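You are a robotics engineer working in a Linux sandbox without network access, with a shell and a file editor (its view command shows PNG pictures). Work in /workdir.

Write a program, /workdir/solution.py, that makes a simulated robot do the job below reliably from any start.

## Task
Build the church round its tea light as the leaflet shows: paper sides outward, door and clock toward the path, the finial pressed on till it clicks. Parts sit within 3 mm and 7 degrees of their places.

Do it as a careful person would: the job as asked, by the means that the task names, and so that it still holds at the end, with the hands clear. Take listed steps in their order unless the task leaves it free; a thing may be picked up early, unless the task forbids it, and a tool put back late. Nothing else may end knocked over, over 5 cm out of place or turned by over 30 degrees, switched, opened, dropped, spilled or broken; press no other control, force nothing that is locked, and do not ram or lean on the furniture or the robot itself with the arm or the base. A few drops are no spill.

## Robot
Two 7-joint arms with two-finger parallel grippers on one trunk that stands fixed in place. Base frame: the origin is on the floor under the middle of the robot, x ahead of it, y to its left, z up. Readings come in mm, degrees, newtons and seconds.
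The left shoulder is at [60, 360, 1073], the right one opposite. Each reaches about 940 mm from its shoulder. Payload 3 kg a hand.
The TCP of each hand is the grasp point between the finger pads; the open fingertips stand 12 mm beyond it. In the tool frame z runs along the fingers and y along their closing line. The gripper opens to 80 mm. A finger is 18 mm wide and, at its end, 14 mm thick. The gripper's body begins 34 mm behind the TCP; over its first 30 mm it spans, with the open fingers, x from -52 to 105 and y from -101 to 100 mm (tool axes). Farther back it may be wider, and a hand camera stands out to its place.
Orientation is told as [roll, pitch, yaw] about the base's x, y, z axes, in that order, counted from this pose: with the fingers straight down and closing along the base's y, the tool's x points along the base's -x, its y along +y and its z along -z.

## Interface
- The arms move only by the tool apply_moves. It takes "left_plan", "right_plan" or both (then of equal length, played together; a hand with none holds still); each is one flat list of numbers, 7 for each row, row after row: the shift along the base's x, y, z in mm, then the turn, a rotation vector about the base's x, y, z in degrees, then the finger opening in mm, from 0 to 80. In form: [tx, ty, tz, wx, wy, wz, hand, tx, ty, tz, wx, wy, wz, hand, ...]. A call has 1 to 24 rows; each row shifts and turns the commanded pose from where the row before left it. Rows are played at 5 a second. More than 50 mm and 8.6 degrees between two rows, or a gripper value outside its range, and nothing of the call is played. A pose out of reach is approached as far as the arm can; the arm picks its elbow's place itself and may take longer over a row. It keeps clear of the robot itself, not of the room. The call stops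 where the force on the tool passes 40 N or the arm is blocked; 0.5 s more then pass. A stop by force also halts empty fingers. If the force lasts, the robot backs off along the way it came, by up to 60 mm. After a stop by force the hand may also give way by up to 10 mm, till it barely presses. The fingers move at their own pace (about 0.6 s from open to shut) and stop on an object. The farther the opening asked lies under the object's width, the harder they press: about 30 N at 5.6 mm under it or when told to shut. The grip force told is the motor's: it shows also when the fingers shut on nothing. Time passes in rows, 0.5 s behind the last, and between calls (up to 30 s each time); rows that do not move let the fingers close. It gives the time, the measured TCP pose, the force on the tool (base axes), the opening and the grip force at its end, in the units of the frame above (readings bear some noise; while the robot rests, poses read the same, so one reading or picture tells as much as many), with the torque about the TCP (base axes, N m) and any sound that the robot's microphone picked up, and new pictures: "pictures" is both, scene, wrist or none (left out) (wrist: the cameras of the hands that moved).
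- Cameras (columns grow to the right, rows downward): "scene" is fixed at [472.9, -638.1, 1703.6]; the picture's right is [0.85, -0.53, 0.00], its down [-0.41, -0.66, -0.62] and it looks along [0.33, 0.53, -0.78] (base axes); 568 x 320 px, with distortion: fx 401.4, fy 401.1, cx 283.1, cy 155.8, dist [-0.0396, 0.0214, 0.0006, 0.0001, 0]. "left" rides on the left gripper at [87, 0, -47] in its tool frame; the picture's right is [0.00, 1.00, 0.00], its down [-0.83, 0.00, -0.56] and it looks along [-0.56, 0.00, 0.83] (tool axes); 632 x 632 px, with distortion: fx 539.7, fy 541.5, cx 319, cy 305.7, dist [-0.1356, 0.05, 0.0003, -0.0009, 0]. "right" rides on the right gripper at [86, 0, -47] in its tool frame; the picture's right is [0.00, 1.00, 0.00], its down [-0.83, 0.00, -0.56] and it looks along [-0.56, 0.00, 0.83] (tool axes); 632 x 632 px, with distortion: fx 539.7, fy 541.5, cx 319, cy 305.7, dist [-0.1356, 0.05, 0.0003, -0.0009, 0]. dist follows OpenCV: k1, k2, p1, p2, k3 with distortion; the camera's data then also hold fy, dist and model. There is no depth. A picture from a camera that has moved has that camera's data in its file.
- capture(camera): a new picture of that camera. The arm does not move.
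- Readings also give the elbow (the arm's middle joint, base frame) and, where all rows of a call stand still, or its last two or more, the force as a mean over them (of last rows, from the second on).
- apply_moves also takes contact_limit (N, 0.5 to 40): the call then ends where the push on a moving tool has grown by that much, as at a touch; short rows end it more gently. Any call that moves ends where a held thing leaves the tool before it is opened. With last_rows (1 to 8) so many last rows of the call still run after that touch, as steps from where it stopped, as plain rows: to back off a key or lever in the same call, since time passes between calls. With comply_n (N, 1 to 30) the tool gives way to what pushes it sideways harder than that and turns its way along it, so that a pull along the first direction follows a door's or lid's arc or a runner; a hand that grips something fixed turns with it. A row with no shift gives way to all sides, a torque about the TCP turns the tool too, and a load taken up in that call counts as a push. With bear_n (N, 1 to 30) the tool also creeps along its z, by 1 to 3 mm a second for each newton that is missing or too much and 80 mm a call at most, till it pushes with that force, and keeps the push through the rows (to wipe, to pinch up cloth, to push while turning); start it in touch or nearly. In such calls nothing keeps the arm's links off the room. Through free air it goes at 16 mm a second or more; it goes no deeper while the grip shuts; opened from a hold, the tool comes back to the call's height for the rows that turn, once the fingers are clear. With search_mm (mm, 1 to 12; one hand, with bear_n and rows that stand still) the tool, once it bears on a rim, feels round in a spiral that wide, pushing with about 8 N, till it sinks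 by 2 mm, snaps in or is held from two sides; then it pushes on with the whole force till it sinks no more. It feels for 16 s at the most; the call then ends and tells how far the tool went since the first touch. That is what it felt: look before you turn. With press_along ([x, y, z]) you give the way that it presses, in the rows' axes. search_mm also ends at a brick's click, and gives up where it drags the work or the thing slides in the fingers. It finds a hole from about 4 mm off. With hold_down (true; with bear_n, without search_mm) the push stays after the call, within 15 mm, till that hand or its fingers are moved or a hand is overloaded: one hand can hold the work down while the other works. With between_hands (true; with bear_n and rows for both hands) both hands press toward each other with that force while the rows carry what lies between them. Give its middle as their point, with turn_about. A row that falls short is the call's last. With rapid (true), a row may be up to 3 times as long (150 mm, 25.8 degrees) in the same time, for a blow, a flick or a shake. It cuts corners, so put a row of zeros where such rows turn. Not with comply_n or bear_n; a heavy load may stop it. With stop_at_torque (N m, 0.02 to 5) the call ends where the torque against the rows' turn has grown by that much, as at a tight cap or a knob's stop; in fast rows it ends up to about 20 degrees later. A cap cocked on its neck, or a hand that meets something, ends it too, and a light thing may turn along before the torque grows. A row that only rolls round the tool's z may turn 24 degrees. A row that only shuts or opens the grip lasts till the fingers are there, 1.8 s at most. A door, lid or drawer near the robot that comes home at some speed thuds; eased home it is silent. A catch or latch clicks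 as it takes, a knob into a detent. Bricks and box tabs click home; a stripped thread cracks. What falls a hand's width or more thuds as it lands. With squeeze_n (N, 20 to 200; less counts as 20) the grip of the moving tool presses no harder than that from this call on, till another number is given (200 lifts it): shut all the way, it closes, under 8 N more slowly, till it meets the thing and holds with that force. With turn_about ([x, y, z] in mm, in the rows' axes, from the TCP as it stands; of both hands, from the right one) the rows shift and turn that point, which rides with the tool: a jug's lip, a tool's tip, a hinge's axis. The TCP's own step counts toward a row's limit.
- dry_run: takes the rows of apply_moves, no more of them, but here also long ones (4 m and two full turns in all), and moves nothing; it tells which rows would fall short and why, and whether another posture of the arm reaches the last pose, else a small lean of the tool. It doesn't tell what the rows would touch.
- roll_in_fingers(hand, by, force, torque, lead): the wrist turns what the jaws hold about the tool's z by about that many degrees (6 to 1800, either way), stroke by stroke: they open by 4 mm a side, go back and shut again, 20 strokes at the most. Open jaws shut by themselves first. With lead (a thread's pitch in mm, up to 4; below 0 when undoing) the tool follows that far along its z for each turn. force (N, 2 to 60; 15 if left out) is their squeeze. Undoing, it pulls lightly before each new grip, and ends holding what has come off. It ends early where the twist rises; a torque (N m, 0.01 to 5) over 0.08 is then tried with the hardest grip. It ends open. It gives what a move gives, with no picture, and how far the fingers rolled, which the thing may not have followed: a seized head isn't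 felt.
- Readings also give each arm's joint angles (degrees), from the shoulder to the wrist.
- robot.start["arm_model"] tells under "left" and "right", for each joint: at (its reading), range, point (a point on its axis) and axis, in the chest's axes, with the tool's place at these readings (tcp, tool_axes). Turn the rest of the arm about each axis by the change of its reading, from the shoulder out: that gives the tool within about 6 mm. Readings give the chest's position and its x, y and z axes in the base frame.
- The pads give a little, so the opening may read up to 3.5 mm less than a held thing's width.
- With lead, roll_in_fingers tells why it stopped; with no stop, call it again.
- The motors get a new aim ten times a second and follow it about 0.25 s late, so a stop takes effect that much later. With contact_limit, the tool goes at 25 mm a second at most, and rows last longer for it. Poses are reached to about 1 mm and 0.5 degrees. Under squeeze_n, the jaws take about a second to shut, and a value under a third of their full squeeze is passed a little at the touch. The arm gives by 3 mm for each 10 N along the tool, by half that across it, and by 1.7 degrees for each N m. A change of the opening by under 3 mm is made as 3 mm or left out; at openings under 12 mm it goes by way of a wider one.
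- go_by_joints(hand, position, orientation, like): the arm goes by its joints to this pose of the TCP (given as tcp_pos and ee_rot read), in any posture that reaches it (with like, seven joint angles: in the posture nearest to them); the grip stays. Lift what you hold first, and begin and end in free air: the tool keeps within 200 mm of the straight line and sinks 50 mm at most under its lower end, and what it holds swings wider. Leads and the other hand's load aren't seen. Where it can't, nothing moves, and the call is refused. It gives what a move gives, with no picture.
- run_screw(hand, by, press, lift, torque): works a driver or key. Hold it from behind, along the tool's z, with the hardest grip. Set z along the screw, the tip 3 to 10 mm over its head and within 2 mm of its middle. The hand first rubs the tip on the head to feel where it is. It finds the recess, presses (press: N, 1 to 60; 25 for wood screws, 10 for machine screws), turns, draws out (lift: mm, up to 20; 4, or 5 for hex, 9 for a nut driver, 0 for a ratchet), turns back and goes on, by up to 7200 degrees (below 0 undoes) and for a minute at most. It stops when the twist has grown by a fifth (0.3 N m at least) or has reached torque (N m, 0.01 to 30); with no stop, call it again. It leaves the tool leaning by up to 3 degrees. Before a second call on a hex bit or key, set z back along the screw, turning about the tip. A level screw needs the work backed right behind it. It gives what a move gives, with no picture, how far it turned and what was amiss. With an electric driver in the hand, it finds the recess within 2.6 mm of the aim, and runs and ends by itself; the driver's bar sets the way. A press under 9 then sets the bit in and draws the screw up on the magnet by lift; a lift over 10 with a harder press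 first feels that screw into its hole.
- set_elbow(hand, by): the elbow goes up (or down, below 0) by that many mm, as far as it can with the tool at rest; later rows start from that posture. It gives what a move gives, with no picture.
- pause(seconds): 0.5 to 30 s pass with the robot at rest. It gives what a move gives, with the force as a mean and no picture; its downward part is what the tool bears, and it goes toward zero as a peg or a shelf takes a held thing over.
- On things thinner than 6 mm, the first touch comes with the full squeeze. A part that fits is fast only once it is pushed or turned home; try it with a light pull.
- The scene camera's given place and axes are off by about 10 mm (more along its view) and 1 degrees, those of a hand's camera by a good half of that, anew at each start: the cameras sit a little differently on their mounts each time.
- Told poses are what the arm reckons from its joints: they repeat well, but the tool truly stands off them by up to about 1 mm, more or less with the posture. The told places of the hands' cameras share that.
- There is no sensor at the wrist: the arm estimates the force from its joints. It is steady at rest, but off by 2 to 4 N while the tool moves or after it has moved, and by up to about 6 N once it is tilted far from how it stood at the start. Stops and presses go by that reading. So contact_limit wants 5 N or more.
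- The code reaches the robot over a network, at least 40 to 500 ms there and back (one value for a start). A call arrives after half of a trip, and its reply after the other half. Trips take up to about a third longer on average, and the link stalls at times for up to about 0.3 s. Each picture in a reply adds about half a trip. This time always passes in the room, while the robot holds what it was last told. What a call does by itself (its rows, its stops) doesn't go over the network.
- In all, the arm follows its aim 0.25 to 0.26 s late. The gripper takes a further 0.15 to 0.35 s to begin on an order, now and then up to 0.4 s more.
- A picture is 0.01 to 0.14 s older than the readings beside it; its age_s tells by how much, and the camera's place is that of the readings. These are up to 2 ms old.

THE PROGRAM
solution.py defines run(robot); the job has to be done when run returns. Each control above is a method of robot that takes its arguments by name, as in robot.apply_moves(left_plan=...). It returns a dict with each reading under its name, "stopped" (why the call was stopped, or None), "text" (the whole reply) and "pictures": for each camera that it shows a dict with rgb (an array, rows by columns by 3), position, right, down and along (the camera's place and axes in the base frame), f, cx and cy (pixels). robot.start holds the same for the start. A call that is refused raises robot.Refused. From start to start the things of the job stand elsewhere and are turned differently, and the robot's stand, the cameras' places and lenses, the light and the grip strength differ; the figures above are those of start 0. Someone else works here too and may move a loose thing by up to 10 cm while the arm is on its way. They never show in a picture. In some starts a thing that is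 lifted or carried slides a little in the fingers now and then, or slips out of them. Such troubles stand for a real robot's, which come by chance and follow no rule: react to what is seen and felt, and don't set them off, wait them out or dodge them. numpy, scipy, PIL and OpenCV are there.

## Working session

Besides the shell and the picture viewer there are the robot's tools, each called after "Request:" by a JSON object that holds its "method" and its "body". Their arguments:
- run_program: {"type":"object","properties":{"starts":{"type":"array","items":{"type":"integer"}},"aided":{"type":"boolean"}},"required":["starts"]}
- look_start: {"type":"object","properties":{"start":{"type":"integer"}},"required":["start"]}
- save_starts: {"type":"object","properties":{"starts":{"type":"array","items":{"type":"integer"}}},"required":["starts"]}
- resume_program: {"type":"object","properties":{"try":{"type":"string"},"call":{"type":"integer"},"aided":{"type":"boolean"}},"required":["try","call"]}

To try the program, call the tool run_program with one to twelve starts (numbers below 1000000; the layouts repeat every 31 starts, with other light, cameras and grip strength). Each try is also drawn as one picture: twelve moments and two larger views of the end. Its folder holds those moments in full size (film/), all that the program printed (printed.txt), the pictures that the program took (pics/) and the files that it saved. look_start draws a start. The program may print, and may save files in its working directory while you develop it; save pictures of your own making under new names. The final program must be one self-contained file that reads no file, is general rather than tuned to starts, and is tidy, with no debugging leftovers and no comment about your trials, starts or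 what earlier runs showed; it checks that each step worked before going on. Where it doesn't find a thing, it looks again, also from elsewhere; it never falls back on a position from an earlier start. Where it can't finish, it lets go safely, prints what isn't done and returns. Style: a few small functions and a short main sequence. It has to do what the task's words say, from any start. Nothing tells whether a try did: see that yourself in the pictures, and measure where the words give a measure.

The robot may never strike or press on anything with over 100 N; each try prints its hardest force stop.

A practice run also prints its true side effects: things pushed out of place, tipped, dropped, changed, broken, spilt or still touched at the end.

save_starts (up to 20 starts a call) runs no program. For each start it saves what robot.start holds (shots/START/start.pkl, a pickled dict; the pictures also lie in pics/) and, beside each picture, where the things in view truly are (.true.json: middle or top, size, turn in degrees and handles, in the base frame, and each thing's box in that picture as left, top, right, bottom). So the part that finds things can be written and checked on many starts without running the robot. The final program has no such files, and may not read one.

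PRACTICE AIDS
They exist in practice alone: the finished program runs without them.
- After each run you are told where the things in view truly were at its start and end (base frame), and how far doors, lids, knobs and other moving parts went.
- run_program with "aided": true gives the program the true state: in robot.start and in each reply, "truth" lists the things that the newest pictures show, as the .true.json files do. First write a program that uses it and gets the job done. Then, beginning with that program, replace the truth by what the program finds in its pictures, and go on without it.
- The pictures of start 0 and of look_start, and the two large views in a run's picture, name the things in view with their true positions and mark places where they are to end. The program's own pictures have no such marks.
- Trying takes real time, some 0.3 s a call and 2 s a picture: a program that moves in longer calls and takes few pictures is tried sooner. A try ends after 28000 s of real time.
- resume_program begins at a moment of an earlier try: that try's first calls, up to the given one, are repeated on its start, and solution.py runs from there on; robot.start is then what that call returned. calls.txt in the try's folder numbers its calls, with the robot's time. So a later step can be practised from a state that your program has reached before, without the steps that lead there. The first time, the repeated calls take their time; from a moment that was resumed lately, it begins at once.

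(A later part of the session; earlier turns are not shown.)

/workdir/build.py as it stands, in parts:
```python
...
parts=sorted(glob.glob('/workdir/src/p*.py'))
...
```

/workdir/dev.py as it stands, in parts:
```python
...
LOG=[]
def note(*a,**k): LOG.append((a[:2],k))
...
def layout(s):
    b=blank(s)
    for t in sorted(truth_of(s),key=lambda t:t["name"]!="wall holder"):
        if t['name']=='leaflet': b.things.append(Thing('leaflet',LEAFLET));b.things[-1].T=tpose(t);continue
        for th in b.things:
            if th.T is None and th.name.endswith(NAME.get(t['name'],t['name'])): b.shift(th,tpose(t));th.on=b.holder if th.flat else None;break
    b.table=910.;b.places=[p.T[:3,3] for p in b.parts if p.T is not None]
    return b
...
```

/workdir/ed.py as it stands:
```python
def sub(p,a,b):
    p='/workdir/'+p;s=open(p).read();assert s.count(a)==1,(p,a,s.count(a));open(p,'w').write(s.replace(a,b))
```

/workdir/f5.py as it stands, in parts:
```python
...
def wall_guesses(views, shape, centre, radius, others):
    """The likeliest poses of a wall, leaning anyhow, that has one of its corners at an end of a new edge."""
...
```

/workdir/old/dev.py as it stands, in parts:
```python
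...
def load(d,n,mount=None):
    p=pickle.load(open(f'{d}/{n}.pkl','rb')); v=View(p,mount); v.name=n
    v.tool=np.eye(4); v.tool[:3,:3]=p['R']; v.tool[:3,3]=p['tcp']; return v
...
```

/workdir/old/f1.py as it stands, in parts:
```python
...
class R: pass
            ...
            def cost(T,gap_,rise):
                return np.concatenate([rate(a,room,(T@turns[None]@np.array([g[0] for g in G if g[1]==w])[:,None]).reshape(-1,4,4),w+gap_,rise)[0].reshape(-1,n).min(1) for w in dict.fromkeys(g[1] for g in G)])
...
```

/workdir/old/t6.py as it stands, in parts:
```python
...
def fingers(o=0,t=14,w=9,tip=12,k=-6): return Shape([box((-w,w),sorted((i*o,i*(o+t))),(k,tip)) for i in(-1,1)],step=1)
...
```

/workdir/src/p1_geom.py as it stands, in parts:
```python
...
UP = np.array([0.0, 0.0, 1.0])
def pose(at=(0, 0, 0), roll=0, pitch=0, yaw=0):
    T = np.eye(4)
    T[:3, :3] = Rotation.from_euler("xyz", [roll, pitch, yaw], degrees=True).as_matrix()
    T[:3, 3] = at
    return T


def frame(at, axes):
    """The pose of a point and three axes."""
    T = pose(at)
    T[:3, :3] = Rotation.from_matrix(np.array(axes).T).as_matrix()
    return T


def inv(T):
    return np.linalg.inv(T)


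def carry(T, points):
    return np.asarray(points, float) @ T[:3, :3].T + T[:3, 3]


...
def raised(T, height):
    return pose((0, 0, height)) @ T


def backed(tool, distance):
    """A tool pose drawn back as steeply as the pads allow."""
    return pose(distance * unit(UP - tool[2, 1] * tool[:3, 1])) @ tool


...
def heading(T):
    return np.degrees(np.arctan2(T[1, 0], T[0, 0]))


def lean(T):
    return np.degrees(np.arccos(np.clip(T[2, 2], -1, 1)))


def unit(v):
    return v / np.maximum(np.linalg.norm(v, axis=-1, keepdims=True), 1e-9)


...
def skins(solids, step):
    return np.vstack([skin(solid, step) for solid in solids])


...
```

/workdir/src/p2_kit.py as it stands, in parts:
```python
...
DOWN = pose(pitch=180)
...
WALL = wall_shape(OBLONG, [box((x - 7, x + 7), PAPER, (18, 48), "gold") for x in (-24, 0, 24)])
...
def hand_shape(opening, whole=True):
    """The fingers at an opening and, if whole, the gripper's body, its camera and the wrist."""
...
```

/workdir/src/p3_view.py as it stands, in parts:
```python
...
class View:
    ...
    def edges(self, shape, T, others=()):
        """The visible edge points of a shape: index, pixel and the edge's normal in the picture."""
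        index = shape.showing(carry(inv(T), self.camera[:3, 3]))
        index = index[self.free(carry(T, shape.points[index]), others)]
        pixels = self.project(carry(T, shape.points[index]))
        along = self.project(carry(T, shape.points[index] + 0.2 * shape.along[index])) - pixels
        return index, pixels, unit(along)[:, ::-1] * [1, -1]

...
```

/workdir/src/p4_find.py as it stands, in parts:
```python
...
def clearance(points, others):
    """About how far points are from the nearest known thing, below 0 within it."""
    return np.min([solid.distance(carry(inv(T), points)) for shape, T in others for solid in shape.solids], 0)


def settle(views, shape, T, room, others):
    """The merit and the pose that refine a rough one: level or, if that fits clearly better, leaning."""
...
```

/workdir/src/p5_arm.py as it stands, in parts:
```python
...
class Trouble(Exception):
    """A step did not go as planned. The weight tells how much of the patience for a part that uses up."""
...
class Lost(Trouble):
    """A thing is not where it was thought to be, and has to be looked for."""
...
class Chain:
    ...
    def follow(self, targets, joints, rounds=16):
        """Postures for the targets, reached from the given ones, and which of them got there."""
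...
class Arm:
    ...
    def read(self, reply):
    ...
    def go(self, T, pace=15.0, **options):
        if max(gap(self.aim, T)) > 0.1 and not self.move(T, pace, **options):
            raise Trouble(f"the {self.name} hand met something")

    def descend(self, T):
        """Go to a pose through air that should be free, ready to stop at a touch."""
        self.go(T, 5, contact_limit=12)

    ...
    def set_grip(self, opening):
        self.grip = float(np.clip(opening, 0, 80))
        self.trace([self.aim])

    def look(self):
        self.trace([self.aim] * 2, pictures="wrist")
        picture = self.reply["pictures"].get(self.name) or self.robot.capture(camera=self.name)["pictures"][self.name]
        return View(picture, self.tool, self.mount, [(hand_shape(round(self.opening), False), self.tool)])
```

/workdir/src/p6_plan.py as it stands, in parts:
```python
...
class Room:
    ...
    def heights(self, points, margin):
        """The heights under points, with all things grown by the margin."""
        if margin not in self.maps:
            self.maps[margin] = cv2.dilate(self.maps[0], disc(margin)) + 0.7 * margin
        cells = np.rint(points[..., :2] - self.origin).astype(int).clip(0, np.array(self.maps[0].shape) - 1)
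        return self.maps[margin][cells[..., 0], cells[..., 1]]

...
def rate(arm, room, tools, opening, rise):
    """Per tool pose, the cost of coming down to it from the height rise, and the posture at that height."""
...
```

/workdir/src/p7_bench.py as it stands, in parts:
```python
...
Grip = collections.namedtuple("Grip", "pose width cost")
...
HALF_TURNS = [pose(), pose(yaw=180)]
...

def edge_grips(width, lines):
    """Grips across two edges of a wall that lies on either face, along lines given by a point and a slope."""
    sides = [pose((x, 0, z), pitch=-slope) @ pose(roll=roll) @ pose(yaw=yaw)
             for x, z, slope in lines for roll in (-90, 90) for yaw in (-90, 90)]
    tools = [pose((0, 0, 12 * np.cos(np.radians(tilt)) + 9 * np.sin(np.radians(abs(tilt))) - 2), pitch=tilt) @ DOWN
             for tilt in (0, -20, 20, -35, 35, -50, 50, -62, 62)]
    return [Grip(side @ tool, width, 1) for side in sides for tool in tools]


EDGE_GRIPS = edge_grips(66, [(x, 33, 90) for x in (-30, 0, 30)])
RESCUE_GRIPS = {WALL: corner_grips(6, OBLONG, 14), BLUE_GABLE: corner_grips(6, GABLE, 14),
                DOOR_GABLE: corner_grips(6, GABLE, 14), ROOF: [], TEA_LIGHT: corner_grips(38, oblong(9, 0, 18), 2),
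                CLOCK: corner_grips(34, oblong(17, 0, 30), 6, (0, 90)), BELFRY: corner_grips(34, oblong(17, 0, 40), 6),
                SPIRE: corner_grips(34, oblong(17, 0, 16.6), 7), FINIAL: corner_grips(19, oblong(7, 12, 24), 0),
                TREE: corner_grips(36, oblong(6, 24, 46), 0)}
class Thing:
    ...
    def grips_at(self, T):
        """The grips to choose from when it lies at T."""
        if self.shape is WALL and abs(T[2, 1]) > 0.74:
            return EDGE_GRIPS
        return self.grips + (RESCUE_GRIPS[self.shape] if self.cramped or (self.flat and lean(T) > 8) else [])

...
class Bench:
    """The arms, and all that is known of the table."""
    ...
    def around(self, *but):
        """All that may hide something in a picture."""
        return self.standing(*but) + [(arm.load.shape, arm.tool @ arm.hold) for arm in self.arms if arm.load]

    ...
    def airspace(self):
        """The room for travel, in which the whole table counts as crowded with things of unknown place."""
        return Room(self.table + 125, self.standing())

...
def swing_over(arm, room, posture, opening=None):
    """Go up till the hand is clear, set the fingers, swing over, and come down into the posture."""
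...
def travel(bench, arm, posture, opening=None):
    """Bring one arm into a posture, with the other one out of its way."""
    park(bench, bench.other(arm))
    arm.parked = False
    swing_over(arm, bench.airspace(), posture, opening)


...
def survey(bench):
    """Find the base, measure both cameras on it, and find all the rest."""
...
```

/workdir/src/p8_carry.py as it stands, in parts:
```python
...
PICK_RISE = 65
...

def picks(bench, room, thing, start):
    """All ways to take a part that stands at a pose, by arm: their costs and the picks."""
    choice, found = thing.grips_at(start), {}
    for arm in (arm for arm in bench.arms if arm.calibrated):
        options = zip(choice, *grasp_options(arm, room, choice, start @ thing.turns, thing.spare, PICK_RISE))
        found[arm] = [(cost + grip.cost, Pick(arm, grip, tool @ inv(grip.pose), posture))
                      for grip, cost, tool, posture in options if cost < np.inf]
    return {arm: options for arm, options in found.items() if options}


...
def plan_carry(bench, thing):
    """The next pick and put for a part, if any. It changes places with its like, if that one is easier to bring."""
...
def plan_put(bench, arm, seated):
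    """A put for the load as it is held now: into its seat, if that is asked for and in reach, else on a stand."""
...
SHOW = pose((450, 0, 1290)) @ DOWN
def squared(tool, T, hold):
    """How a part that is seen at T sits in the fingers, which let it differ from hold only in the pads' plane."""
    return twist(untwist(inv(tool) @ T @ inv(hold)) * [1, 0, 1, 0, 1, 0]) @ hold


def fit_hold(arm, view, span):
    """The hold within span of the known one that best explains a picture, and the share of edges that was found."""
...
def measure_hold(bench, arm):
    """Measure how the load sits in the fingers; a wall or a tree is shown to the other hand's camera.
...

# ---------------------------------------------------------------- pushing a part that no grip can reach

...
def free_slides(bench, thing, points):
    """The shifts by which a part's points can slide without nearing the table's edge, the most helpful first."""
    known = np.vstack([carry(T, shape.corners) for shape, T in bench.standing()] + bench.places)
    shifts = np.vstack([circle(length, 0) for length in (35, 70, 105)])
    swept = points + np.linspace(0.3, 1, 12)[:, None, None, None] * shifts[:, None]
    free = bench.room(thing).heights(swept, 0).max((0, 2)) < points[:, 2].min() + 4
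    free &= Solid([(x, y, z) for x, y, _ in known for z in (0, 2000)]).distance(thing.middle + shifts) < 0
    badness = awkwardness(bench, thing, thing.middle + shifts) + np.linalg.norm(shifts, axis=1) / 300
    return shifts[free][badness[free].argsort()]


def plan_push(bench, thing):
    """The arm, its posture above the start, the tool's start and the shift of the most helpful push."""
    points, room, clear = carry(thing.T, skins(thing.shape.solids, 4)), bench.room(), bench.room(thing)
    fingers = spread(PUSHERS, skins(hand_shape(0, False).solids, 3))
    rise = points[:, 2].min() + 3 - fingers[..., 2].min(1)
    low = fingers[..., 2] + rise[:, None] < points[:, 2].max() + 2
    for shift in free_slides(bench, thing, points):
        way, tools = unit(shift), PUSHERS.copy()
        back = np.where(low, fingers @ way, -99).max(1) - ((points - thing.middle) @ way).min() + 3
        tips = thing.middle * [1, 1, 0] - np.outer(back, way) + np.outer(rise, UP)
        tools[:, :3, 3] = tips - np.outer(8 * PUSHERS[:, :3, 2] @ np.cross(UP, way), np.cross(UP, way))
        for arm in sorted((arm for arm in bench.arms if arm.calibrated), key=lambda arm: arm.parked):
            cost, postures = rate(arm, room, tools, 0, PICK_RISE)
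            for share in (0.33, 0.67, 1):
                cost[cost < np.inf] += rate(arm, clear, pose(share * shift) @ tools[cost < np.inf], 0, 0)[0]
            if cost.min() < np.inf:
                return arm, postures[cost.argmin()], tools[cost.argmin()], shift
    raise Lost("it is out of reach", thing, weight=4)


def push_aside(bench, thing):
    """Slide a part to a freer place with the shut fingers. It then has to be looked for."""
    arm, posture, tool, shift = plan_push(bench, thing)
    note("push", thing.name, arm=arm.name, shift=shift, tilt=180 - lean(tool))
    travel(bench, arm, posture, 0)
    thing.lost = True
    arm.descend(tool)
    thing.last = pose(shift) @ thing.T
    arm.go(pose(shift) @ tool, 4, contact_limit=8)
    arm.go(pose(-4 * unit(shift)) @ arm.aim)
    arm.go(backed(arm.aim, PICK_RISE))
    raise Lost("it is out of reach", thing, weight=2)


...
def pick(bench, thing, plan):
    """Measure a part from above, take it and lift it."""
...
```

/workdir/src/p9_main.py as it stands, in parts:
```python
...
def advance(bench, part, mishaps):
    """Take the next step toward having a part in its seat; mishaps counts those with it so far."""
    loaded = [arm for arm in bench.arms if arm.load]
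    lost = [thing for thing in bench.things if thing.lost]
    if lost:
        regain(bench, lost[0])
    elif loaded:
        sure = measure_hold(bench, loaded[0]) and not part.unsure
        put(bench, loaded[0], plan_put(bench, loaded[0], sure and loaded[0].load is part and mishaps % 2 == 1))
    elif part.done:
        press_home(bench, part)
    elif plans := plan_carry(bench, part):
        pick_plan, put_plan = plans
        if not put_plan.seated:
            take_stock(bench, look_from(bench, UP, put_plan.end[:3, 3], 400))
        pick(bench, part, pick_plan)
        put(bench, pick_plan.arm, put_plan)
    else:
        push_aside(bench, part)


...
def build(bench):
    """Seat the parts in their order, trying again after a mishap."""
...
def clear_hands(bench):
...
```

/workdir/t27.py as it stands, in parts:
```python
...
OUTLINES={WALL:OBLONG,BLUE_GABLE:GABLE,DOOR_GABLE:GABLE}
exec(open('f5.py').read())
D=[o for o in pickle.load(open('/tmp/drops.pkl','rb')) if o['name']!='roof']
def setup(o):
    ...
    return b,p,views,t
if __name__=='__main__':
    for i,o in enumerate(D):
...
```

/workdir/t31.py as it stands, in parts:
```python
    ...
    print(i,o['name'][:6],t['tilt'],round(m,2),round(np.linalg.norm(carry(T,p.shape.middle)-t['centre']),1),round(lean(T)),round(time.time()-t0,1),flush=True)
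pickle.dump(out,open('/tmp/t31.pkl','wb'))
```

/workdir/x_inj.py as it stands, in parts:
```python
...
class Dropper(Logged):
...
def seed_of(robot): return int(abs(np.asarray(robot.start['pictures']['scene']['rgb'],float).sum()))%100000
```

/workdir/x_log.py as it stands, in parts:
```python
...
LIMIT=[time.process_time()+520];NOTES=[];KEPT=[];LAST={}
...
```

View /workdir/my/a.png

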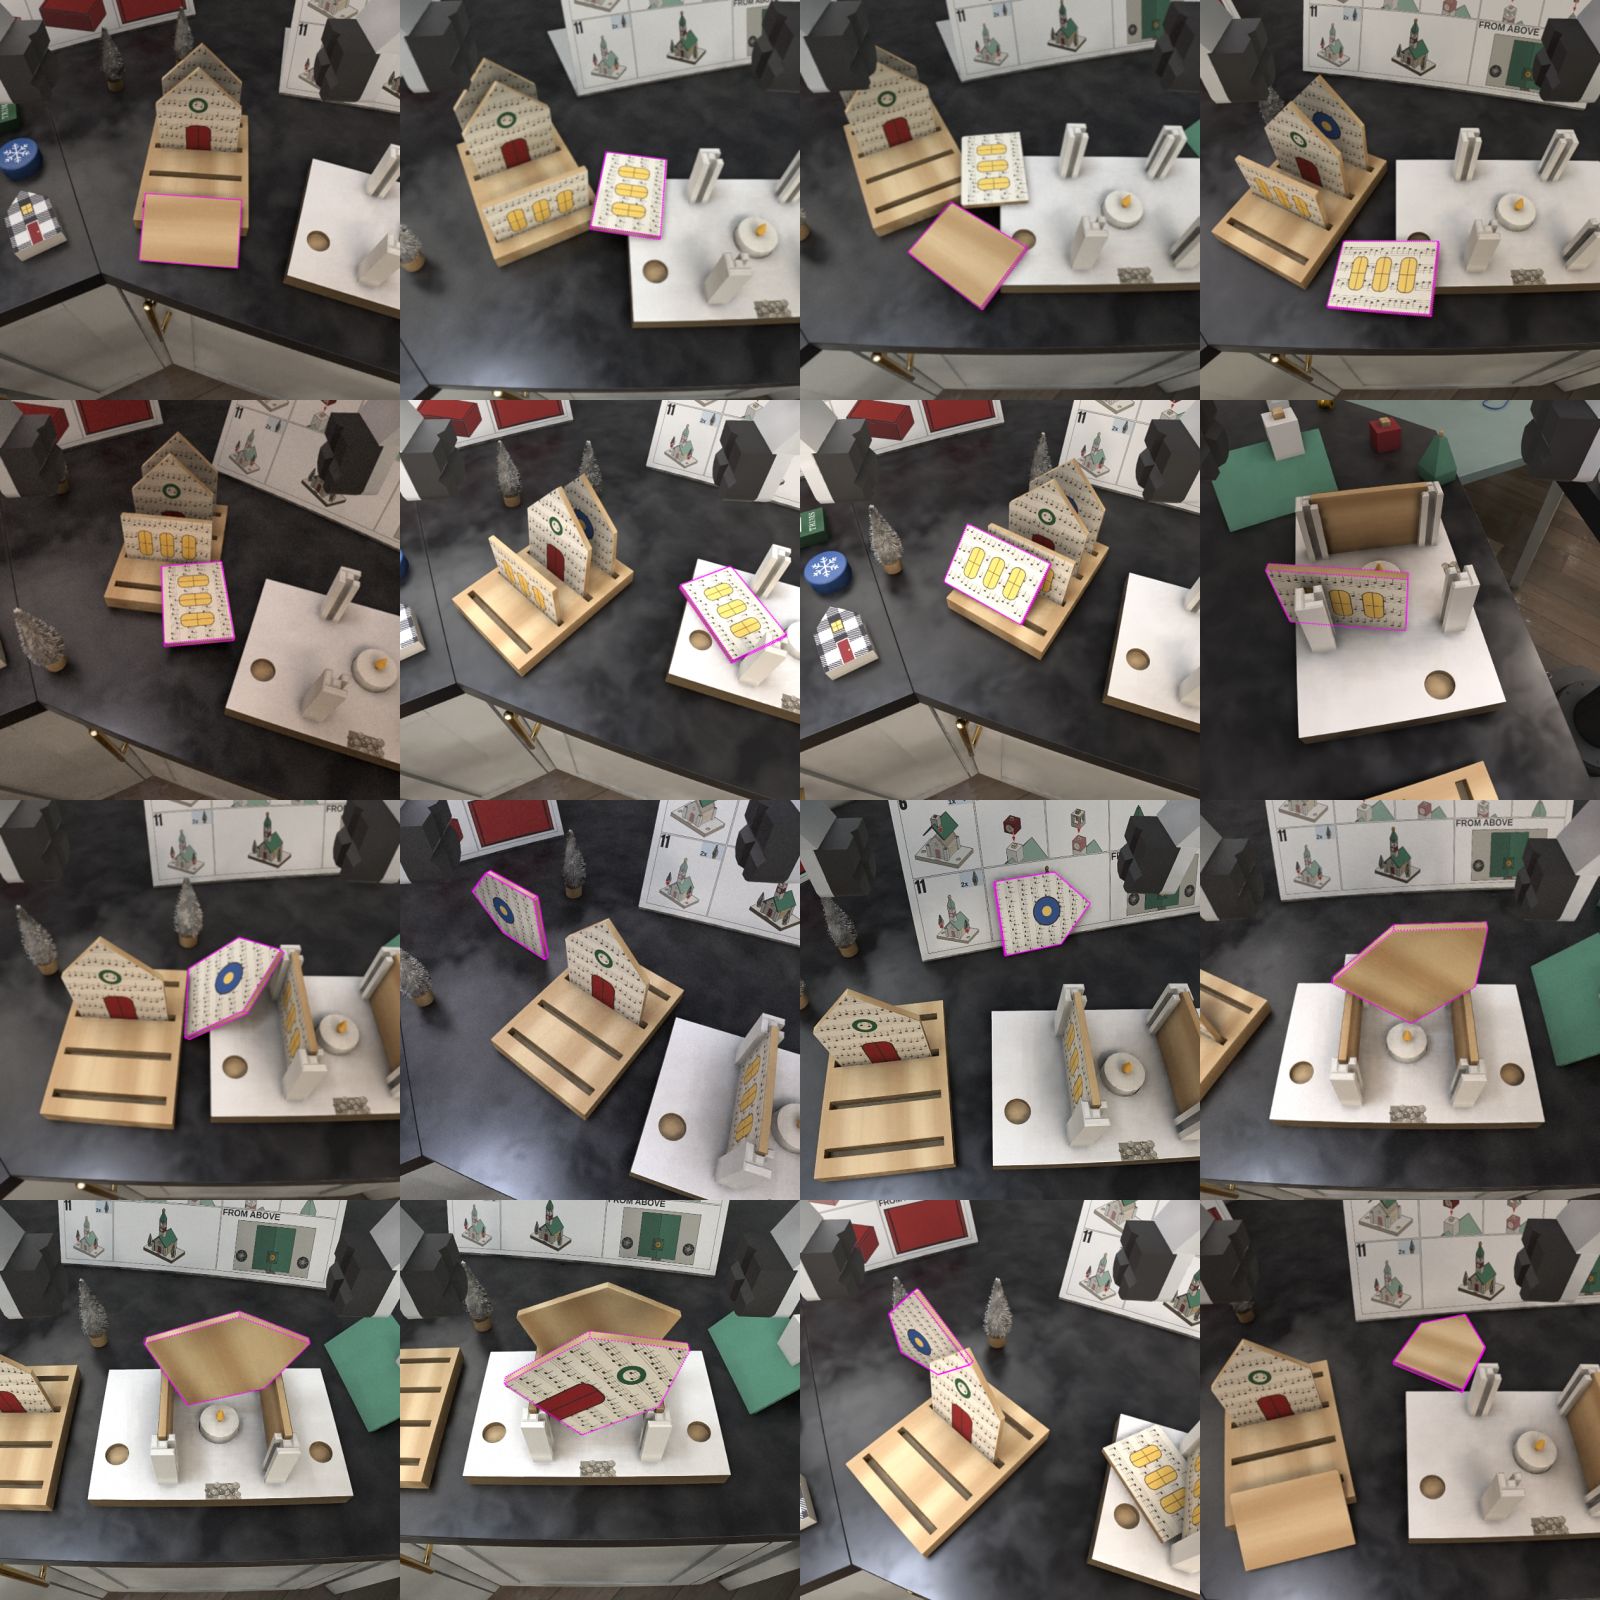

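```bash
cd /workdir && ls runs | sed 's/_start.*//' | sort | uniq -c | awk '{printf "%s:%s ",$2,$1}'; echo; grep -m3 -i "left the" runs/045_start260/calls.txt | cut -c1-250; head -3 runs/045_start260/calls.txt | cut -c1-200; for d in runs/0[2-4]*; do n=$(grep -c "left the" $d/calls.txt); [ "$n" != 0 ] && echo -n "$(basename $d):$n "; done; echo; grep -h "slid\|slipped" runs/0{2,3,4}*/log.txt 2>/dev/null | sed 's/ [0-9]* it/ it/' | sort | uniq -c | sort -rn | head -30
```

```text
025:10 026:1 028:1 029:6 030:2 031:8 033:2 034:4 035:12 036:1 038:6 039:10 040:10 041:10 042:10 043:10 044:8 045:10 046:1 047:2 
1 1.6 s apply_moves
2 3.3 s apply_moves
3 6.0 s go_by_joints

     13 TROUBLE tea light it slipped out of the fingers
     11 TROUBLE roof it slipped out of the fingers
     11 TROUBLE blue window gable it slipped out of the fingers
     10 TROUBLE first window wall it slipped out of the fingers
     10 TROUBLE clock block it slipped out of the fingers
     10 TROUBLE belfry it slipped out of the fingers
      9 TROUBLE red door gable it slipped out of the fingers
      9 TROUBLE first tree it slipped out of the fingers
      8 TROUBLE second window wall it slipped out of the fingers
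      7 TROUBLE spire it slipped out of the fingers
      7 TROUBLE second tree it slipped out of the fingers
      5 TROUBLE finial it slipped out of the fingers
      2 TROUBLE first window wall it has slid in the fingers
      1 TROUBLE finial it has slid in the fingers
```

```bash
cd /workdir && for r in 025 029 031 035 039 040 041 042 043 047; do echo -n "$r: "; for d in runs/${r}_*; do if [ -f $d/log.txt ]; then grep -h "TROUBLE" $d/log.txt | awk -v s=${d##*start} '{printf "%s[", s; for(i=2;i<=NF&&i<9;i++) if($i!~/^[0-9]+$/ && $i!="it" && $i!="window") printf "%s ",substr($i,1,5); printf "] "}'; fi; done | cut -c1-700; echo; done; for d in runs/04[035]_*; do echo -n "$(basename $d):$(wc -l < $d/calls.txt) "; done
```

```text
025: 107[blue gable slipp out ] 107[blue gable does not ] 107[belfr slipp out of the ] 107[belfr slipp out of the ] 107[belfr the belfr is not where ] 107[belfr the belfr is not where ] 107[finia is out of reach ] 107[finia is out of reach ] 107[finia is out of reach ] 107[finia is out of reach ] 107[finia is out of reach ] 107[finia is out of reach ] 107[finia is out of reach ] 113[finia the finge did not close ] 113[first tree does not go ] 116[roof slipp out of the ] 119[clock block the clock block is ] 99[first tree does not go ] 

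029: 1[the finge met somet ] 2[the finge met somet ] 2[the first tree is not where ] 4[the finge met somet ] 4[the roof is not where was ] 5[the wall holde is not where ] 9[the wall holde is not where ] 9[the finge met somet ] 

031: 203[roof the roof is not where ] 205[tea light the tea light is ] 205[first wall slipp out ] 205[clock block slipp out of ] 205[clock block is out of ] 205[clock block is out of ] 205[clock block the finge met somet ] 205[clock block the finge met somet ] 205[clock block the finge met somet ] 205[clock block the finge met somet ] 205[clock block the finge met somet ] 205[clock block the finge met somet ] 

035: 
039: 222[tea light the tea light is ] 222[secon tree slipp out of ] 223[roof the roof is not where ] 

040: 
041: 119[clock block the clock block is ] 217[clock block slipp out of ] 217[clock block the front of the ] 217[clock block the front of the ] 217[clock block the front of the ] 217[clock block the front of the ] 217[clock block the front of the ] 217[clock block the front of the ] 217[clock block the front of the ] 217[clock block the front of the ] 217[clock block the front of the ] 222[roof slipp out of the ] 222[clock block slipp out of ] 222[spire slipp out of the ] 222[spire is out of reach ] 222[spire is out of reach ] 222[spire is out of reach ] 223[first wall has slid ] 232[first wall has slid ] 238[tea light slipp out of ] 238[clock block a part has been ] 

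042: 0[tea light slipp out of ] 0[roof slipp out of the ] 0[clock block slipp out of ] 0[belfr slipp out of the ] 0[spire slipp out of the ] 0[spire the spire is nowhe to ] 0[spire the spire is nowhe to ] 0[first tree slipp out of ] 1[tea light slipp out of ] 1[roof slipp out of the ] 1[clock block slipp out of ] 1[spire slipp out of the ] 1[spire the spire is nowhe to ] 1[spire the spire is nowhe to ] 1[first tree slipp out of ] 1[secon tree slipp out of ] 11[tea light slipp out of ] 11[finia slipp out of the ] 11[first tree slipp out of ] 12[tea light slipp out of ] 12[roof slipp out of the ] 12[roof the roof is nowhe to ] 12[roof the roof is nowhe to ] 12[first tree slipp out of ] 12[first tre

043: 243[secon wall the wall holde ] 243[finia does not go in ] 245[finia no free way for the ] 246[roof the roof is not where ] 246[belfr slipp out of the ] 247[belfr the finge did not close ] 248[clock block the finge did not ] 248[clock block slipp out of ] 250[first tree slipp out of ] 

047: 257[belfr the belfr is not where ] 257[finia has slid in the ] 261[first wall slipp out ] 

040_start232:580 040_start233:584 040_start234:569 040_start235:526 040_start236:547 040_start237:537 040_start238:640 040_start239:581 040_start240:406 040_start241:553 043_start242:523 043_start243:665 043_start244:549 043_start245:553 043_start246:636 043_start247:565 043_start248:617 043_start249:528 043_start250:579 043_start251:533 045_start252:556 045_start253:528 045_start254:757 045_start255:583 045_start256:664 045_start257:617 045_start258:656 045_start259:545 045_start260:620 045_start261:623 
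```

```bash
cd /workdir && sed -n 55,100p src/p1_geom.py; cat x_res.py; cat x_e1.py | head -30; grep -n "class Dropper" -A32 x_*.py | head -60; cat mk.sh
```

```text
    T = pose(step[:3])
    T[:3, :3] = Rotation.from_rotvec(step[3:], degrees=True).as_matrix()
    return T


def untwist(T):
    return np.r_[T[:3, 3], Rotation.from_matrix(T[:3, :3]).as_rotvec(degrees=True)]


def gap(A, B):
    """Distance and angle between two poses."""
    step = untwist(inv(A) @ B)
    return np.linalg.norm(step[:3]), np.linalg.norm(step[3:])


def heading(T):
    return np.degrees(np.arctan2(T[1, 0], T[0, 0]))


def lean(T):
    return np.degrees(np.arccos(np.clip(T[2, 2], -1, 1)))


def unit(v):
    return v / np.maximum(np.linalg.norm(v, axis=-1, keepdims=True), 1e-9)


def first(row):
    return row[0]


# ---------------------------------------------------------------- shapes


class Solid:
    """A convex solid: its planes, and its edges with the normals of the faces that meet there."""

    def __init__(self, points, paint=None):
        hull = ConvexHull(np.asarray(points, float))
        self.paint = paint
        self.corners = hull.points[hull.vertices]
        self.triangles = hull.points[hull.simplices]
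        self.normals = hull.equations[:, :3]
        self.planes = np.unique(hull.equations.round(5) + 0.0, axis=0)
        self.middle = (self.corners.min(0) + self.corners.max(0)) / 2
        self.radius = np.linalg.norm(self.corners - self.middle, axis=1).max()
START0={'stopped': None, 't': 0.0, 'left_tcp_pos': [596.8, 132.2, 1206.6], 'left_ee_rot': [0.0, 0.0, 0.0], 'left_contact_force': [0.0, 0.0, 0.0], 'left_moment': [0.0, 0.0, 0.0], 'left_opening': 79.9, 'left_grip_force': 0.2, 'left_joint angles': [18.4, 3.9, 4.8, 93.8, -0.3, 82.4, 23.2], 'left_elbow': [156.1, 321.1, 1382.9], 'right_tcp_pos': [550.6, -288.9, 1172.7], 'right_ee_rot': [0.0, 0.0, 0.0], 'right_contact_force': [0.0, 0.0, 0.0], 'right_moment': [0.0, 0.0, 0.0], 'right_opening': 79.9, 'right_grip_force': 0.1, 'right_joint angles': [4.0, -11.9, 3.9, 116.9, 0.8, 75.0, 7.6], 'right_elbow': [75.1, -353.1, 1399.0], 'chest position': [-0.0, -0.1, 1073.1], 'chest axes': [[1.0, 0.0, 0.0], [0.0, 1.0, 0.0], [0.0, 0.0, 1.0]], 'pictures': {'scene': {'position': [573.0, 233.5, 1949.0], 'right': [-0.955, -0.2967, 0.0], 'down': [-0.2859, 0.92, -0.2683], 'along': [0.0796, -0.2562, -0.9633], 'f': 327.7, 'cx': 283.1, 'cy': 155.8, 'fy': 327.5, 'dist': [-0.0396, 0.0214, 0.0006, 0.0001, 0.0], 'model': 'radial', 'age_s': 0.092}, 'right': {'position': [465.5, -288.5, 1220.4], 'right': [0.0022, 1.0, 0.0023], 'down': [0.8267, -0.0031, 0.5626], 'along': [0.5626, 0.0008, -0.8267], 'f': 539.7, 'cx': 319.0, 'cy': 305.7, 'fy': 541.5, 'dist': [-0.1356, 0.05, 0.0003, -0.0009, 0.0], 'model': 'radial', 'age_s': 0.074}, 'left': {'position': [511.5, 132.9, 1253.7], 'right': [0.0022, 1.0, 0.0021], 'down': [0.8272, -0.003, 0.5619], 'along': [0.5619, 0.0004, -0.8273], 'f': 539.7, 'cx': 319.0, 'cy': 305.7, 'fy': 541.5, 'dist': [-0.1356, 0.05, 0.0003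, -0.0009, 0.0], 'model': 'radial', 'age_s': 0.087}}, 'arm_model': {'left': {'at': [18.38, 3.88, 4.79, 93.76, -0.31, 82.39, 23.16], 'range': [[-164.0, 164.0], [-99.0, 99.0], [-164.0, 164.0], [6.0, 174.0], [-164.0, 164.0], [-33.0, 179.0], [-209.0, 119.0]], 'point': [[60.0, 360.0, 0.0], [60.0, 360.0, 0.0], [80.3, 353.3, 315.3], [155.9, 320.9, 309.7], [516.0, 167.1, 340.6], [516.0, 167.1, 340.6], [596.9, 132.4, 233.5]], 'axis': [[0.0, 0.0, -1.0], [0.3152, 0.949, 0.0], [-0.0641, 0.0213, -0.9977], [0.3932, 0.9195, -0.0056], [-0.911, 0.3904, 0.1326], [0.3938, 0.9192, -0.0002], [0.0002, 0.0001, 1.0]], 'slides': [False, False, False, False, False, False, False], 'tcp': [596.9, 132.4, 133.5], 'tool_axes': [[-1.0, 0.0005, 0.0002], [0.0005, 1.0, -0.0001], [-0.0002, -0.0001, -1.0]]}, 'right': {'at': [3.99, -11.94, 3.87, 116.89, 0.85, 75.0, 7.58], 'range': [[-164.0, 164.0], [-99.0, 99.0], [-164.0, 164.0], [6.0, 174.0], [-164.0, 164.0], [-33.0, 179.0], [-209.0, 119.0]], 'point': [[60.0, -360.0, 0.0], [60.0, -360.0, 0.0], [-5.2, -364.5, 309.2], [74.7, -353.4, 326.2], [463.4, -300.6, 306.7], [463.4, -300.6, 306.7], [550.7, -289.0, 199.7]], 'axis': [[0.0, 0.0, 1.0], [-0.0695, 0.9976, 0.0], [-0.2064, -0.0144, 0.9784], [-0.1353, 0.9907, -0.014], [0.9576, 0.1271, -0.2584], [-0.1315, 0.9913, 0.0003], [0.0004, 0.0003, -1.0]], 'slides': [False, False, False, False, False, False, False], 'tcp': [550.7, -288.9, 99.7], 'tool_axes': [[-1.0, 0.0004, -0.0004], [0.0004, 1.0, 0.0003], [0.0004, 0.0003, -1.0]]}}}
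class Resumed:
    def __init__(s,r): s.r=r;s.Refused=r.Refused;s.start=dict(START0);s.start.update({k:v for k,v in r.start.items() if k!='pictures' and v is not None})
    def __getattr__(s,k): return getattr(s.r,k)
def resumed(robot):
    r=Resumed(robot);r.start['stopped']=None;r.start['pictures']=dict(START0['pictures'])
    now=dict(r.start);r.start.update({k:v for k,v in START0.items() if k.startswith(('left_','right_'))});b=Bench(r)
    for a in b.arms: a.aim=None;a.read(now);a.grip=min(80,a.opening);a.calibrated=True;a.parked=a.tool[0,3]<400
    b.table=910.
    return b
np.set_printoptions(precision=1,suppress=True,linewidth=200)
def note(*a,**k): pass
def keep(*a,**k): pass
def true_gable(arm):
    t=[t for t in arm.reply['truth'] if t['name']=='red door gable'][0]
    print('   gable',t['centre'],t['yaw'],t['tilt'])
    return pose(t['centre'],yaw=t['yaw'])@pose(roll=-90)@pose(-DOOR_GABLE.middle)
def run(robot):
    b=resumed(robot);arm=b.arms[1];b.base.T=pose((652,-32,910),yaw=-90)
    arm.look();T=true_gable(arm)
    def above(tool,opening):
        best=min(((arm.chain.solve(raised(tool@h,60)[None])[1][0],i) for i,h in enumerate(HALF_TURNS)))[1];tool=tool@HALF_TURNS[best]
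        travel(b,arm,posture_of(arm,raised(tool,60)),opening);arm.go(raised(tool,60));arm.go(raised(tool,8),8);return tool
    def drag(T,shift,turn,opening):
        c=carry(T,(0,-3,48));tool=above(pose(c+12*UP,yaw=heading(T))@DOWN,opening);f=arm.push
        for _ in range(16):
            arm.move(raised(arm.aim,-1),2)
            if arm.push>f+4: break
        print('touch',arm.tool[:3,3],arm.push-f)
        ok=arm.move(pose(shift)@arm.aim@pose(yaw=-turn),5);print('dragged',ok,arm.tool[:3,3]-tool[:3,3],arm.reply['left_contact_force'])
        arm.go(raised(arm.aim,90));arm.look();return true_gable(arm)
    home=np.array([680,191,931.])
    for name,half,slope,sq in (('deep',38,22.5,200),('deep soft',38,22.5,20),('mid',35,22.5,20)):
        T=drag(T,(home-carry(T,(0,0,52)))*[1,1,0],0,40)
        # contacts: on the side x=-44 and on the slope x+z=118, along a line at 22.5 degrees
        L=2*half;d=np.array([np.cos(np.radians(22.5)),np.sin(np.radians(22.5))]);z0=118+44-L*d.sum();A=np.array([-44,z0]);m=A+d*half+9*np.array([-d[1],d[0]])
        g=pose((m[0],0,m[1]),pitch=-22.5)@pose(roll=90)@pose(yaw=90)@pose((0,0,10))@DOWN
        tool=above(T@g,80);arm.go(tool,3);arm.grip=0;arm.trace([arm.aim]*8,squeeze_n=sq);print(name,'z0',z0,'opening',arm.opening,arm.reply['left_grip_force'],arm.tool[:3,3]-tool[:3,3])
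        arm.go(raised(arm.aim,25),5);arm.look();print('  lifted',arm.opening);true_gable(arm)
        arm.move(raised(arm.aim,-24),5);arm.set_grip(80);arm.go(raised(arm.aim,110));arm.look();T=true_gable(arm)
    T=drag(T,(0,0,0),30,40)
x_inj.py:2:class Dropper(Logged):
x_inj.py-3-    def __init__(s,r):
x_inj.py-4-        super().__init__(r);s.left=None;s.pos={h:np.array(r.start[h+'_tcp_pos']) for h in('left','right')};s.rot={h:r.start[h+'_ee_rot'] for h in s.pos};s.hand=None;s.gripv=0
x_inj.py-5-    def got(s,r):
x_inj.py-6-        for h in s.pos: s.pos[h]=np.array(r[h+'_tcp_pos']);s.rot[h]=r[h+'_ee_rot']
x_inj.py-7-        s.last=r
x_inj.py-8-        if 'left the tool' in str(r['stopped']): s.left=None
x_inj.py-9-        return r
x_inj.py-10-    def drop(s,h,rows):
x_inj.py-11-        rows=np.array(rows,float).reshape(-1,7);cum=np.cumsum(np.linalg.norm(rows[:,:3],axis=1));i=int(np.searchsorted(cum,s.left))
x_inj.py-12-        i0=max(0,i-1);rows=rows[:i+2];rows[i0:,6]=min(80,s.last[h+'_opening']+7);s.left=None
x_inj.py-13-        for k in range(0,len(rows),24): r=Logged.__getattr__(s,'apply_moves')(**{h+'_plan':rows[k:k+24].ravel().tolist()})
x_inj.py-14-        r=dict(r);r['stopped']='the held thing left the tool';print('  INJECT at',r[h+'_tcp_pos']);return s.got(r)
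x_inj.py-15-    def apply_moves(s,**a):
x_inj.py-16-        h='left' if 'left_plan' in a else 'right'
x_inj.py-17-        if s.left is not None and h==s.hand:
x_inj.py-18-            d=np.linalg.norm(np.reshape(a[h+'_plan'],(-1,7))[:,:3],axis=1).sum()
x_inj.py-19-            if d>=s.left: return s.drop(h,a[h+'_plan'])
x_inj.py-20-            s.left-=d
x_inj.py-21-        return s.got(Logged.__getattr__(s,'apply_moves')(**a))
x_inj.py-22-    def go_by_joints(s,**a):
x_inj.py-23-        h=a['hand']
x_inj.py-24-        if s.left is not None and h==s.hand:
x_inj.py-25-            A=pose(s.pos[h],*s.rot[h]);B=pose(a['position'],*a['orientation']);d=gap(A,B)[0]
x_inj.py-26-            if d>=s.left:
x_inj.py-27-                w=untwist(B@inv(A))[3:];n=int(max(d/22,np.linalg.norm(w)/7))+1
x_inj.py-28-                return s.drop(h,[[*(B-A)[:3,3]/n,*w/n,0]]*n)
x_inj.py-29-            s.left-=d
x_inj.py-30-        return s.got(Logged.__getattr__(s,'go_by_joints')(**a))
x_inj.py-31-DROPS={}
x_inj.py-32-plain_go=Arm.go
x_inj.py-33-def armed_go(arm,T,pace=15.0,**o):
x_inj.py-34-    if arm.load and pace==10 and DROPS.get(arm.load.name) and arm.robot.left is None:
cd /workdir; cat x_log.py x_inj.py $1 > /tmp/x.py && python3 build.py /tmp/x.py
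```

```bash
cd /workdir && grep -n "^def backed" -A8 src/*.py | cut -d- -f3- ; sed -n 34,50p x_inj.py; python3 - <<'E'
from ed import sub
sub('src/p1_geom.py','''def heading(T):
    return np.degrees(np.arctan2(T[1, 0], T[0, 0]))


''','')
s=open('src/p7_bench.py').read()
a=s.index('def edge_grips');b=s.index('RESCUE_GRIPS =')
s=s[:a]+'''def edge_grips(places, tilts):
    """Grips across the long edges of a wall that lies on either face."""
    sides = [pose((x, 0, 33), roll=roll) @ turn for x in places for roll in (-90, 90) for turn in HALF_TURNS]
    rises = 12 * np.cos(np.radians(tilts)) + 9 * abs(np.sin(np.radians(tilts))) - 2
    return [Grip(side @ pose(rise * UP, pitch=tilt) @ DOWN, 66, abs(side[0, 3]) / 60 + abs(tilt) / 30)
            for side in sides for rise, tilt in zip(rises, tilts)]


EDGE_GRIPS = edge_grips((-39, -26, -13, 0, 13, 26, 39), (0, -20, 20, -35, 35))
'''+s[b:]
open('src/p7_bench.py','w').write(s)
sub('src/p7_bench.py','''        if self.shape is WALL and abs(T[2, 1]) > 0.74:
            return EDGE_GRIPS
''','')
sub('src/p8_carry.py','''def picks(bench, room, thing, start):
    """All ways to take a part that stands at a pose, by arm: their costs and the picks."""
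    choice, found = thing.grips_at(start), {}
''','''def picks(bench, room, thing, start, choice=None):
    """All ways to take a part that stands at a pose, by arm: their costs and the picks."""
    choice, found = choice or thing.grips_at(start), {}
''')
sub('src/p8_carry.py','''# ---------------------------------------------------------------- pushing a part''','''# ---------------------------------------------------------------- taking up a wall that lies flat


def edge_pick(bench, thing):
    """The easiest pick of a lying wall by its edges, if there is one."""
    if thing.shape is WALL and all(arm.calibrated for arm in bench.arms):
        ways = picks(bench, bench.room(thing), thing, thing.T, EDGE_GRIPS)
        return min(sum(ways.values(), [(np.inf, None)]), key=first)[1]
    return None


def meetings(giver, grip):
    """Poses in the air for a load, at which the giving hand and one in a grip slant apart, each to its own side."""
    away, other = -inv(giver.hold)[:3, 2], -grip.pose[:3, 2]
    up, left = unit(away + other), unit(away - other) * giver.side
    middle = inv(frame(giver.load.shape.middle, [np.cross(left, up), left, up]))
    return np.array([pose(SHOW[:3, 3], pitch=pitch, yaw=yaw) @ middle for pitch in (0, -30) for yaw in (0, -25, 25)])


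def plan_hand_over(bench, giver):
    """The other hand's grip for taking over the load, and the postures of the giver and of that hand."""
    room, options = bench.airspace(), []
    held, hand = [(hand_shape(80), inv(giver.hold))], skins(hand_shape(30).solids, 5)
    for grip in giver.load.grips + RESCUE_GRIPS[WALL]:
        if clearance(carry(grip.pose, hand), held).min() > 12:
            poses = meetings(giver, grip)
            giving, there = rate(giver, room, poses @ inv(giver.hold), 80, 0)
            taking, near = rate(bench.other(giver), room, poses @ grip.pose, 30, PICK_RISE)
            options += zip(giving + taking + 2 * grip.cost + (180 - lean(grip.pose)) / 30, [grip] * 6, there, near)
    cost, *plan = min(options, key=first, default=(np.inf,))
    note("meet", "", cost=cost, n=len(options))
    if cost == np.inf:
        raise Trouble("the hands cannot meet", weight=5)
    return plan


def hand_over(bench, giver):
    """Let the other hand take by its faces the wall that the giver holds by its edges."""
    taker, wall, (grip, there, near) = bench.other(giver), giver.load, plan_hand_over(bench, giver)
    travel(bench, giver, there)
    taker.parked = False
    swing_over(taker, bench.airspace(), near, 30)
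    giver.hold = fit_hold(giver, giver.look(), 0)[0]
    T = giver.tool @ giver.hold
    taker.descend(T @ grip.pose)
    taker.set_grip(0)
    note("taken", wall.name, opening=taker.opening, force=taker.reply[taker.name + "_contact_force"])
    if not -4 < taker.opening - grip.width < 2:
        taker.set_grip(30)
        raise Trouble("the other hand did not close on it", weight=3)
    taker.load, taker.hold, giver.load = wall, squared(taker.tool, T, inv(grip.pose)), None
    giver.set_grip(80)
    giver.go(giver.aim @ pose((0, 0, -PICK_RISE)), 10)


# ---------------------------------------------------------------- pushing a part''')
sub('src/p9_main.py','''    elif loaded:
''','''    elif loaded and loaded[0].load.flat and loaded[0].opening > 30:
        hand_over(bench, loaded[0])
    elif loaded:
''')
sub('src/p9_main.py','''    else:
        push_aside(bench, part)''','''    elif plan := edge_pick(bench, part):
        pick(bench, part, plan)
    else:
        push_aside(bench, part)''')
E
```

```text
src/p1_geom.py:48:def backed(tool, distance):
    """A tool pose drawn back as steeply as the pads allow."""
    return pose(distance * unit(UP - tool[2, 1] * tool[:3, 1])) @ tool


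def twist(step):
    """The pose of a shift (mm) and a rotation vector (degrees)."""
    T = pose(step[:3])
    T[:3, :3] = Rotation.from_rotvec(step[3:], degrees=True).as_matrix()
    if arm.load and pace==10 and DROPS.get(arm.load.name) and arm.robot.left is None:
        arm.robot.left,arm.robot.hand=DROPS[arm.load.name].pop(0),arm.name;print('  WILL DROP',arm.load.name,round(arm.robot.left))
    return plain_go(arm,T,pace,**o)
Arm.go=armed_go
plain_let_go=let_go
def let_go(arm):
    arm.robot.left=None;plain_let_go(arm)
def seed_of(robot): return int(abs(np.asarray(robot.start['pictures']['scene']['rgb'],float).sum()))%100000
```

```bash
cd /workdir && python3 - <<'E'
from ed import sub
sub('src/p8_carry.py','''            poses = meetings(giver, grip)
            giving, there = rate(giver, room, poses @ inv(giver.hold), 80, 0)
            taking, near = rate(bench.other(giver), room, poses @ grip.pose, 30, PICK_RISE)
            options += zip(giving + taking + 2 * grip.cost + (180 - lean(grip.pose)) / 30, [grip] * 6, there, near)
''','''            poses = meetings(giver, grip)
            giving, there = rate(giver, room, poses @ inv(giver.hold), 80, 0)
            taking, near = rate(taker, room, poses @ grip.pose @ WITHDRAWN, 30, 0)
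            taking[~taker.chain.follow(poses @ grip.pose, near)[1]] = np.inf
            options += zip(giving + taking + 2 * grip.cost - lean(grip.pose) / 30, [grip] * len(poses), there, near)
''')
sub('src/p8_carry.py','''    room, options = bench.airspace(), []
    held,''','''    taker, room, options = bench.other(giver), bench.airspace(), []
    held,''')
sub('src/p8_carry.py','''    giver.hold = fit_hold(giver, giver.look(), 0)[0]
''','')
sub('src/p8_carry.py','giver.aim @ pose((0, 0, -PICK_RISE))','giver.aim @ WITHDRAWN')
sub('src/p8_carry.py','''that lies flat


def edge_pick''','''that lies flat

WITHDRAWN = pose((0, 0, -55))


def edge_pick''')
sub('src/p9_main.py','''    elif loaded and loaded[0].load.flat and loaded[0].opening > 30:
''','''    elif loaded and loaded[0].load.flat and loaded[0].opening > 30:
        measure_hold(bench, loaded[0])
''')
sub('src/p8_carry.py','''    free = bench.room(thing).heights(swept, 0).max((0, 2)) < points[:, 2].min() + 4
''','''    free = (bench.room(thing).heights(swept, 0) < points[:, 2] + 4).all((0, 2))
''')
sub('src/p8_carry.py','''def plan_push(bench, thing):
    """The arm, its posture above the start, the tool's start and the shift of the most helpful push."""
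''','''def plan_push(bench, thing, level):
    """The arm, its posture above the start, the tool's start and the shift of the most helpful push
    with the fingertips at a level, if there is one."""
''')
sub('src/p8_carry.py','rise = points[:, 2].min() + 3 - fingers[..., 2].min(1)','rise = level - fingers[..., 2].min(1)')
sub('src/p8_carry.py','''    raise Lost("it is out of reach", thing, weight=4)
''','''    return None
''')
sub('src/p8_carry.py','''    arm, posture, tool, shift = plan_push(bench, thing)
''','''    heights = carry(thing.T, thing.shape.corners)[:, 2]
    levels = [heights.min() + 3] + [bench.table + 23] * int(heights.min() < bench.table + 18 < heights.max() - 8)
    plan = next(filter(None, (plan_push(bench, thing, level) for level in levels)), None)
    if not plan:
        raise Lost("it is out of reach", thing, weight=4)
    arm, posture, tool, shift = plan
''')
E
cat > t33.py <<'E'
exec(open('t27.py').read().split("if __name__")[0].replace("exec(open('f5.py').read())",""))
F=pickle.load(open('/tmp/t31.pkl','rb'));ims=[]
def story(b,p):
    way=[];plans=plan_carry(b,p)
    if plans: return 'carry'
    pk=edge_pick(b,p)
    if pk:
        a=pk.arm;T=p.T;a.load,a.hold=p,inv(pk.grip.pose);p.T=None;way.append(f'{a.name} x{pk.grip.pose[0,3]:.0f} tilt{180-lean(T@pk.grip.pose):.0f}')
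        try: g,there,near=plan_hand_over(b,a)
        except Trouble as e: return way+[str(e)]
        o=b.other(a);a.load=None;o.load,o.hold,o.opening=p,inv(g.pose),5;p.last=T;way.append(f'take {g.pose[:3,3].round()} {180-lean(g.pose):.0f} {LOG[-1][1]}')
        for seated in(True,False):
            try: pt=plan_put(b,o,seated);way.append(f'{pt.seated} l{lean(pt.end):.0f}')
            except Trouble as e: way.append(str(e))
        return way
    h=carry(p.T,p.shape.corners)[:,2]
    for level in [h.min()+3]+[933]*int(h.min()<928<h.max()-8):
        r=plan_push(b,p,level)
        if r: return f'push {r[0].name} {r[3].round()} level {level:.0f} tilt {180-lean(r[2]):.0f}'
    return f'stuck slides={len(free_slides(b,p,carry(p.T,skins(p.shape.solids,4))))}'
if __name__=='__main__':
  for i in map(int,sys.argv[1:]):
    o=D[i];b,p,views,t=setup(o);T=F[i][1];b.places=layout(int(o['run'].split('start')[1])).places
    if i==34: T=settle(views[:3],p.shape,wall_guesses(views[:3],p.shape,np.r_[o['last'][:2],910],140,b.around())[0],b.room(),b.around())[1]
    if p.shape is WALL and T[2,2]<-.5: T=T@pose((0,0,66),pitch=180)
    for q in b.parts:
        q.done=q.on is b.base or (q is not p and q.shape is p.shape)
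    b.shift(p,T);p.on=None;t0=time.time()
    print(i,p.name,round(lean(T)),story(b,p),round(time.time()-t0),flush=True)
E
python3 t33.py 11 16 17 19 30 31 34 4 7 12
```

```text
11 second window wall 63 push right [-34.  -9.   0.] level 933 tilt 22 3
16 first window wall 89 push left [-68.  18.   0.] level 932 tilt 0 1
17 second window wall 100 ['right x0 tilt14', "take [-38.   0.  56.] 45 {'cost': np.float64(3.2754703412257946), 'n': 48}", 'False l90', 'False l90'] 2
19 first window wall 93 ['right x-26 tilt18', "take [21.  0. 60.] 50 {'cost': np.float64(2.296204240949482), 'n': 126}", 'False l0', 'False l0'] 2
30 first window wall 89 ['left x26 tilt2', "take [-21.   0.  60.] 50 {'cost': np.float64(2.2960988423261597), 'n': 126}", 'True l0', 'there is no place to put it'] 2
31 first window wall 88 stuck slides=19 2
34 first window wall 46 stuck slides=8 2
4 blue window gable 46 push left [-35.   0.   0.] level 933 tilt 0 1
7 blue window gable 90 stuck slides=33 2
12 blue window gable 90 push right [-9. 34.  0.] level 912 tilt 22 1
```

```bash
cd /workdir && python3 - <<'E'
from ed import sub
sub('src/p8_carry.py','''    heights = carry(thing.T, thing.shape.corners)[:, 2]
    levels = [heights.min() + 3] + [bench.table + 23] * int(heights.min() < bench.table + 18 < heights.max() - 8)
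''','''    heights = carry(thing.T, thing.shape.corners)[:, 2]
    low, high = heights.min() + 3, heights.max() - 8
    levels = [low] + [level for level in (bench.table + 23, high) if low + 4 < level <= high]
''')
E
cat > x_fw.py <<'E'
def run(robot):
    rng=np.random.default_rng(seed_of(robot));t0=time.process_time();LIMIT[0]=t0+600;bench=Bench(Dropper(robot))
    try:
        survey(bench);parts=bench.parts
        for p in parts[:1]+parts[3:]: p.done=True
        bench.clicked=True;p=parts[1]
        pk,pt=plan_carry(bench,p);T0=p.T;pick(bench,p,pk);arm=pk.arm;room=bench.room()
        for _ in range(400):
            at=carry(bench.base.T,(rng.uniform(-300,-60),rng.uniform(-45,60),0));roll=rng.choice([-35,35])
            R=pose(yaw=rng.uniform(0,360))@pose(roll=roll);T=pose(at)@R;pts=carry(T,skins(WALL.solids,4));up=(room.heights(pts,6)-pts[:,2]).max()
            if room.heights(pts,10).max()>bench.table+35: continue
            tool=raised(T,up+3)@inv(arm.hold);cost,q=rate(arm,room,tool[None],30,50)
            if cost[0]<7: break
        else: print('no drop place')
        travel(bench,arm,q[0]);arm.descend(tool);p.last=arm.tool@arm.hold;arm.load=None;arm.set_grip(30);arm.go(backed(arm.aim,5));arm.go(arm.aim@pose((0,0,-40)));arm.go(raised(arm.aim,40));p.lost=True
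        print('dropped at',p.middle.round())
        try: build(bench)
        except Trouble as e: print('Not done',e)
        clear_hands(bench)
    except Exception: print('CRASH',traceback.format_exc()[-500:])
    print('cpu',round(time.process_time()-t0))
    pickle.dump(KEPT,open('kept.pkl','wb'))
E
sh mk.sh x_fw.py
```

```text
2286 lines
```

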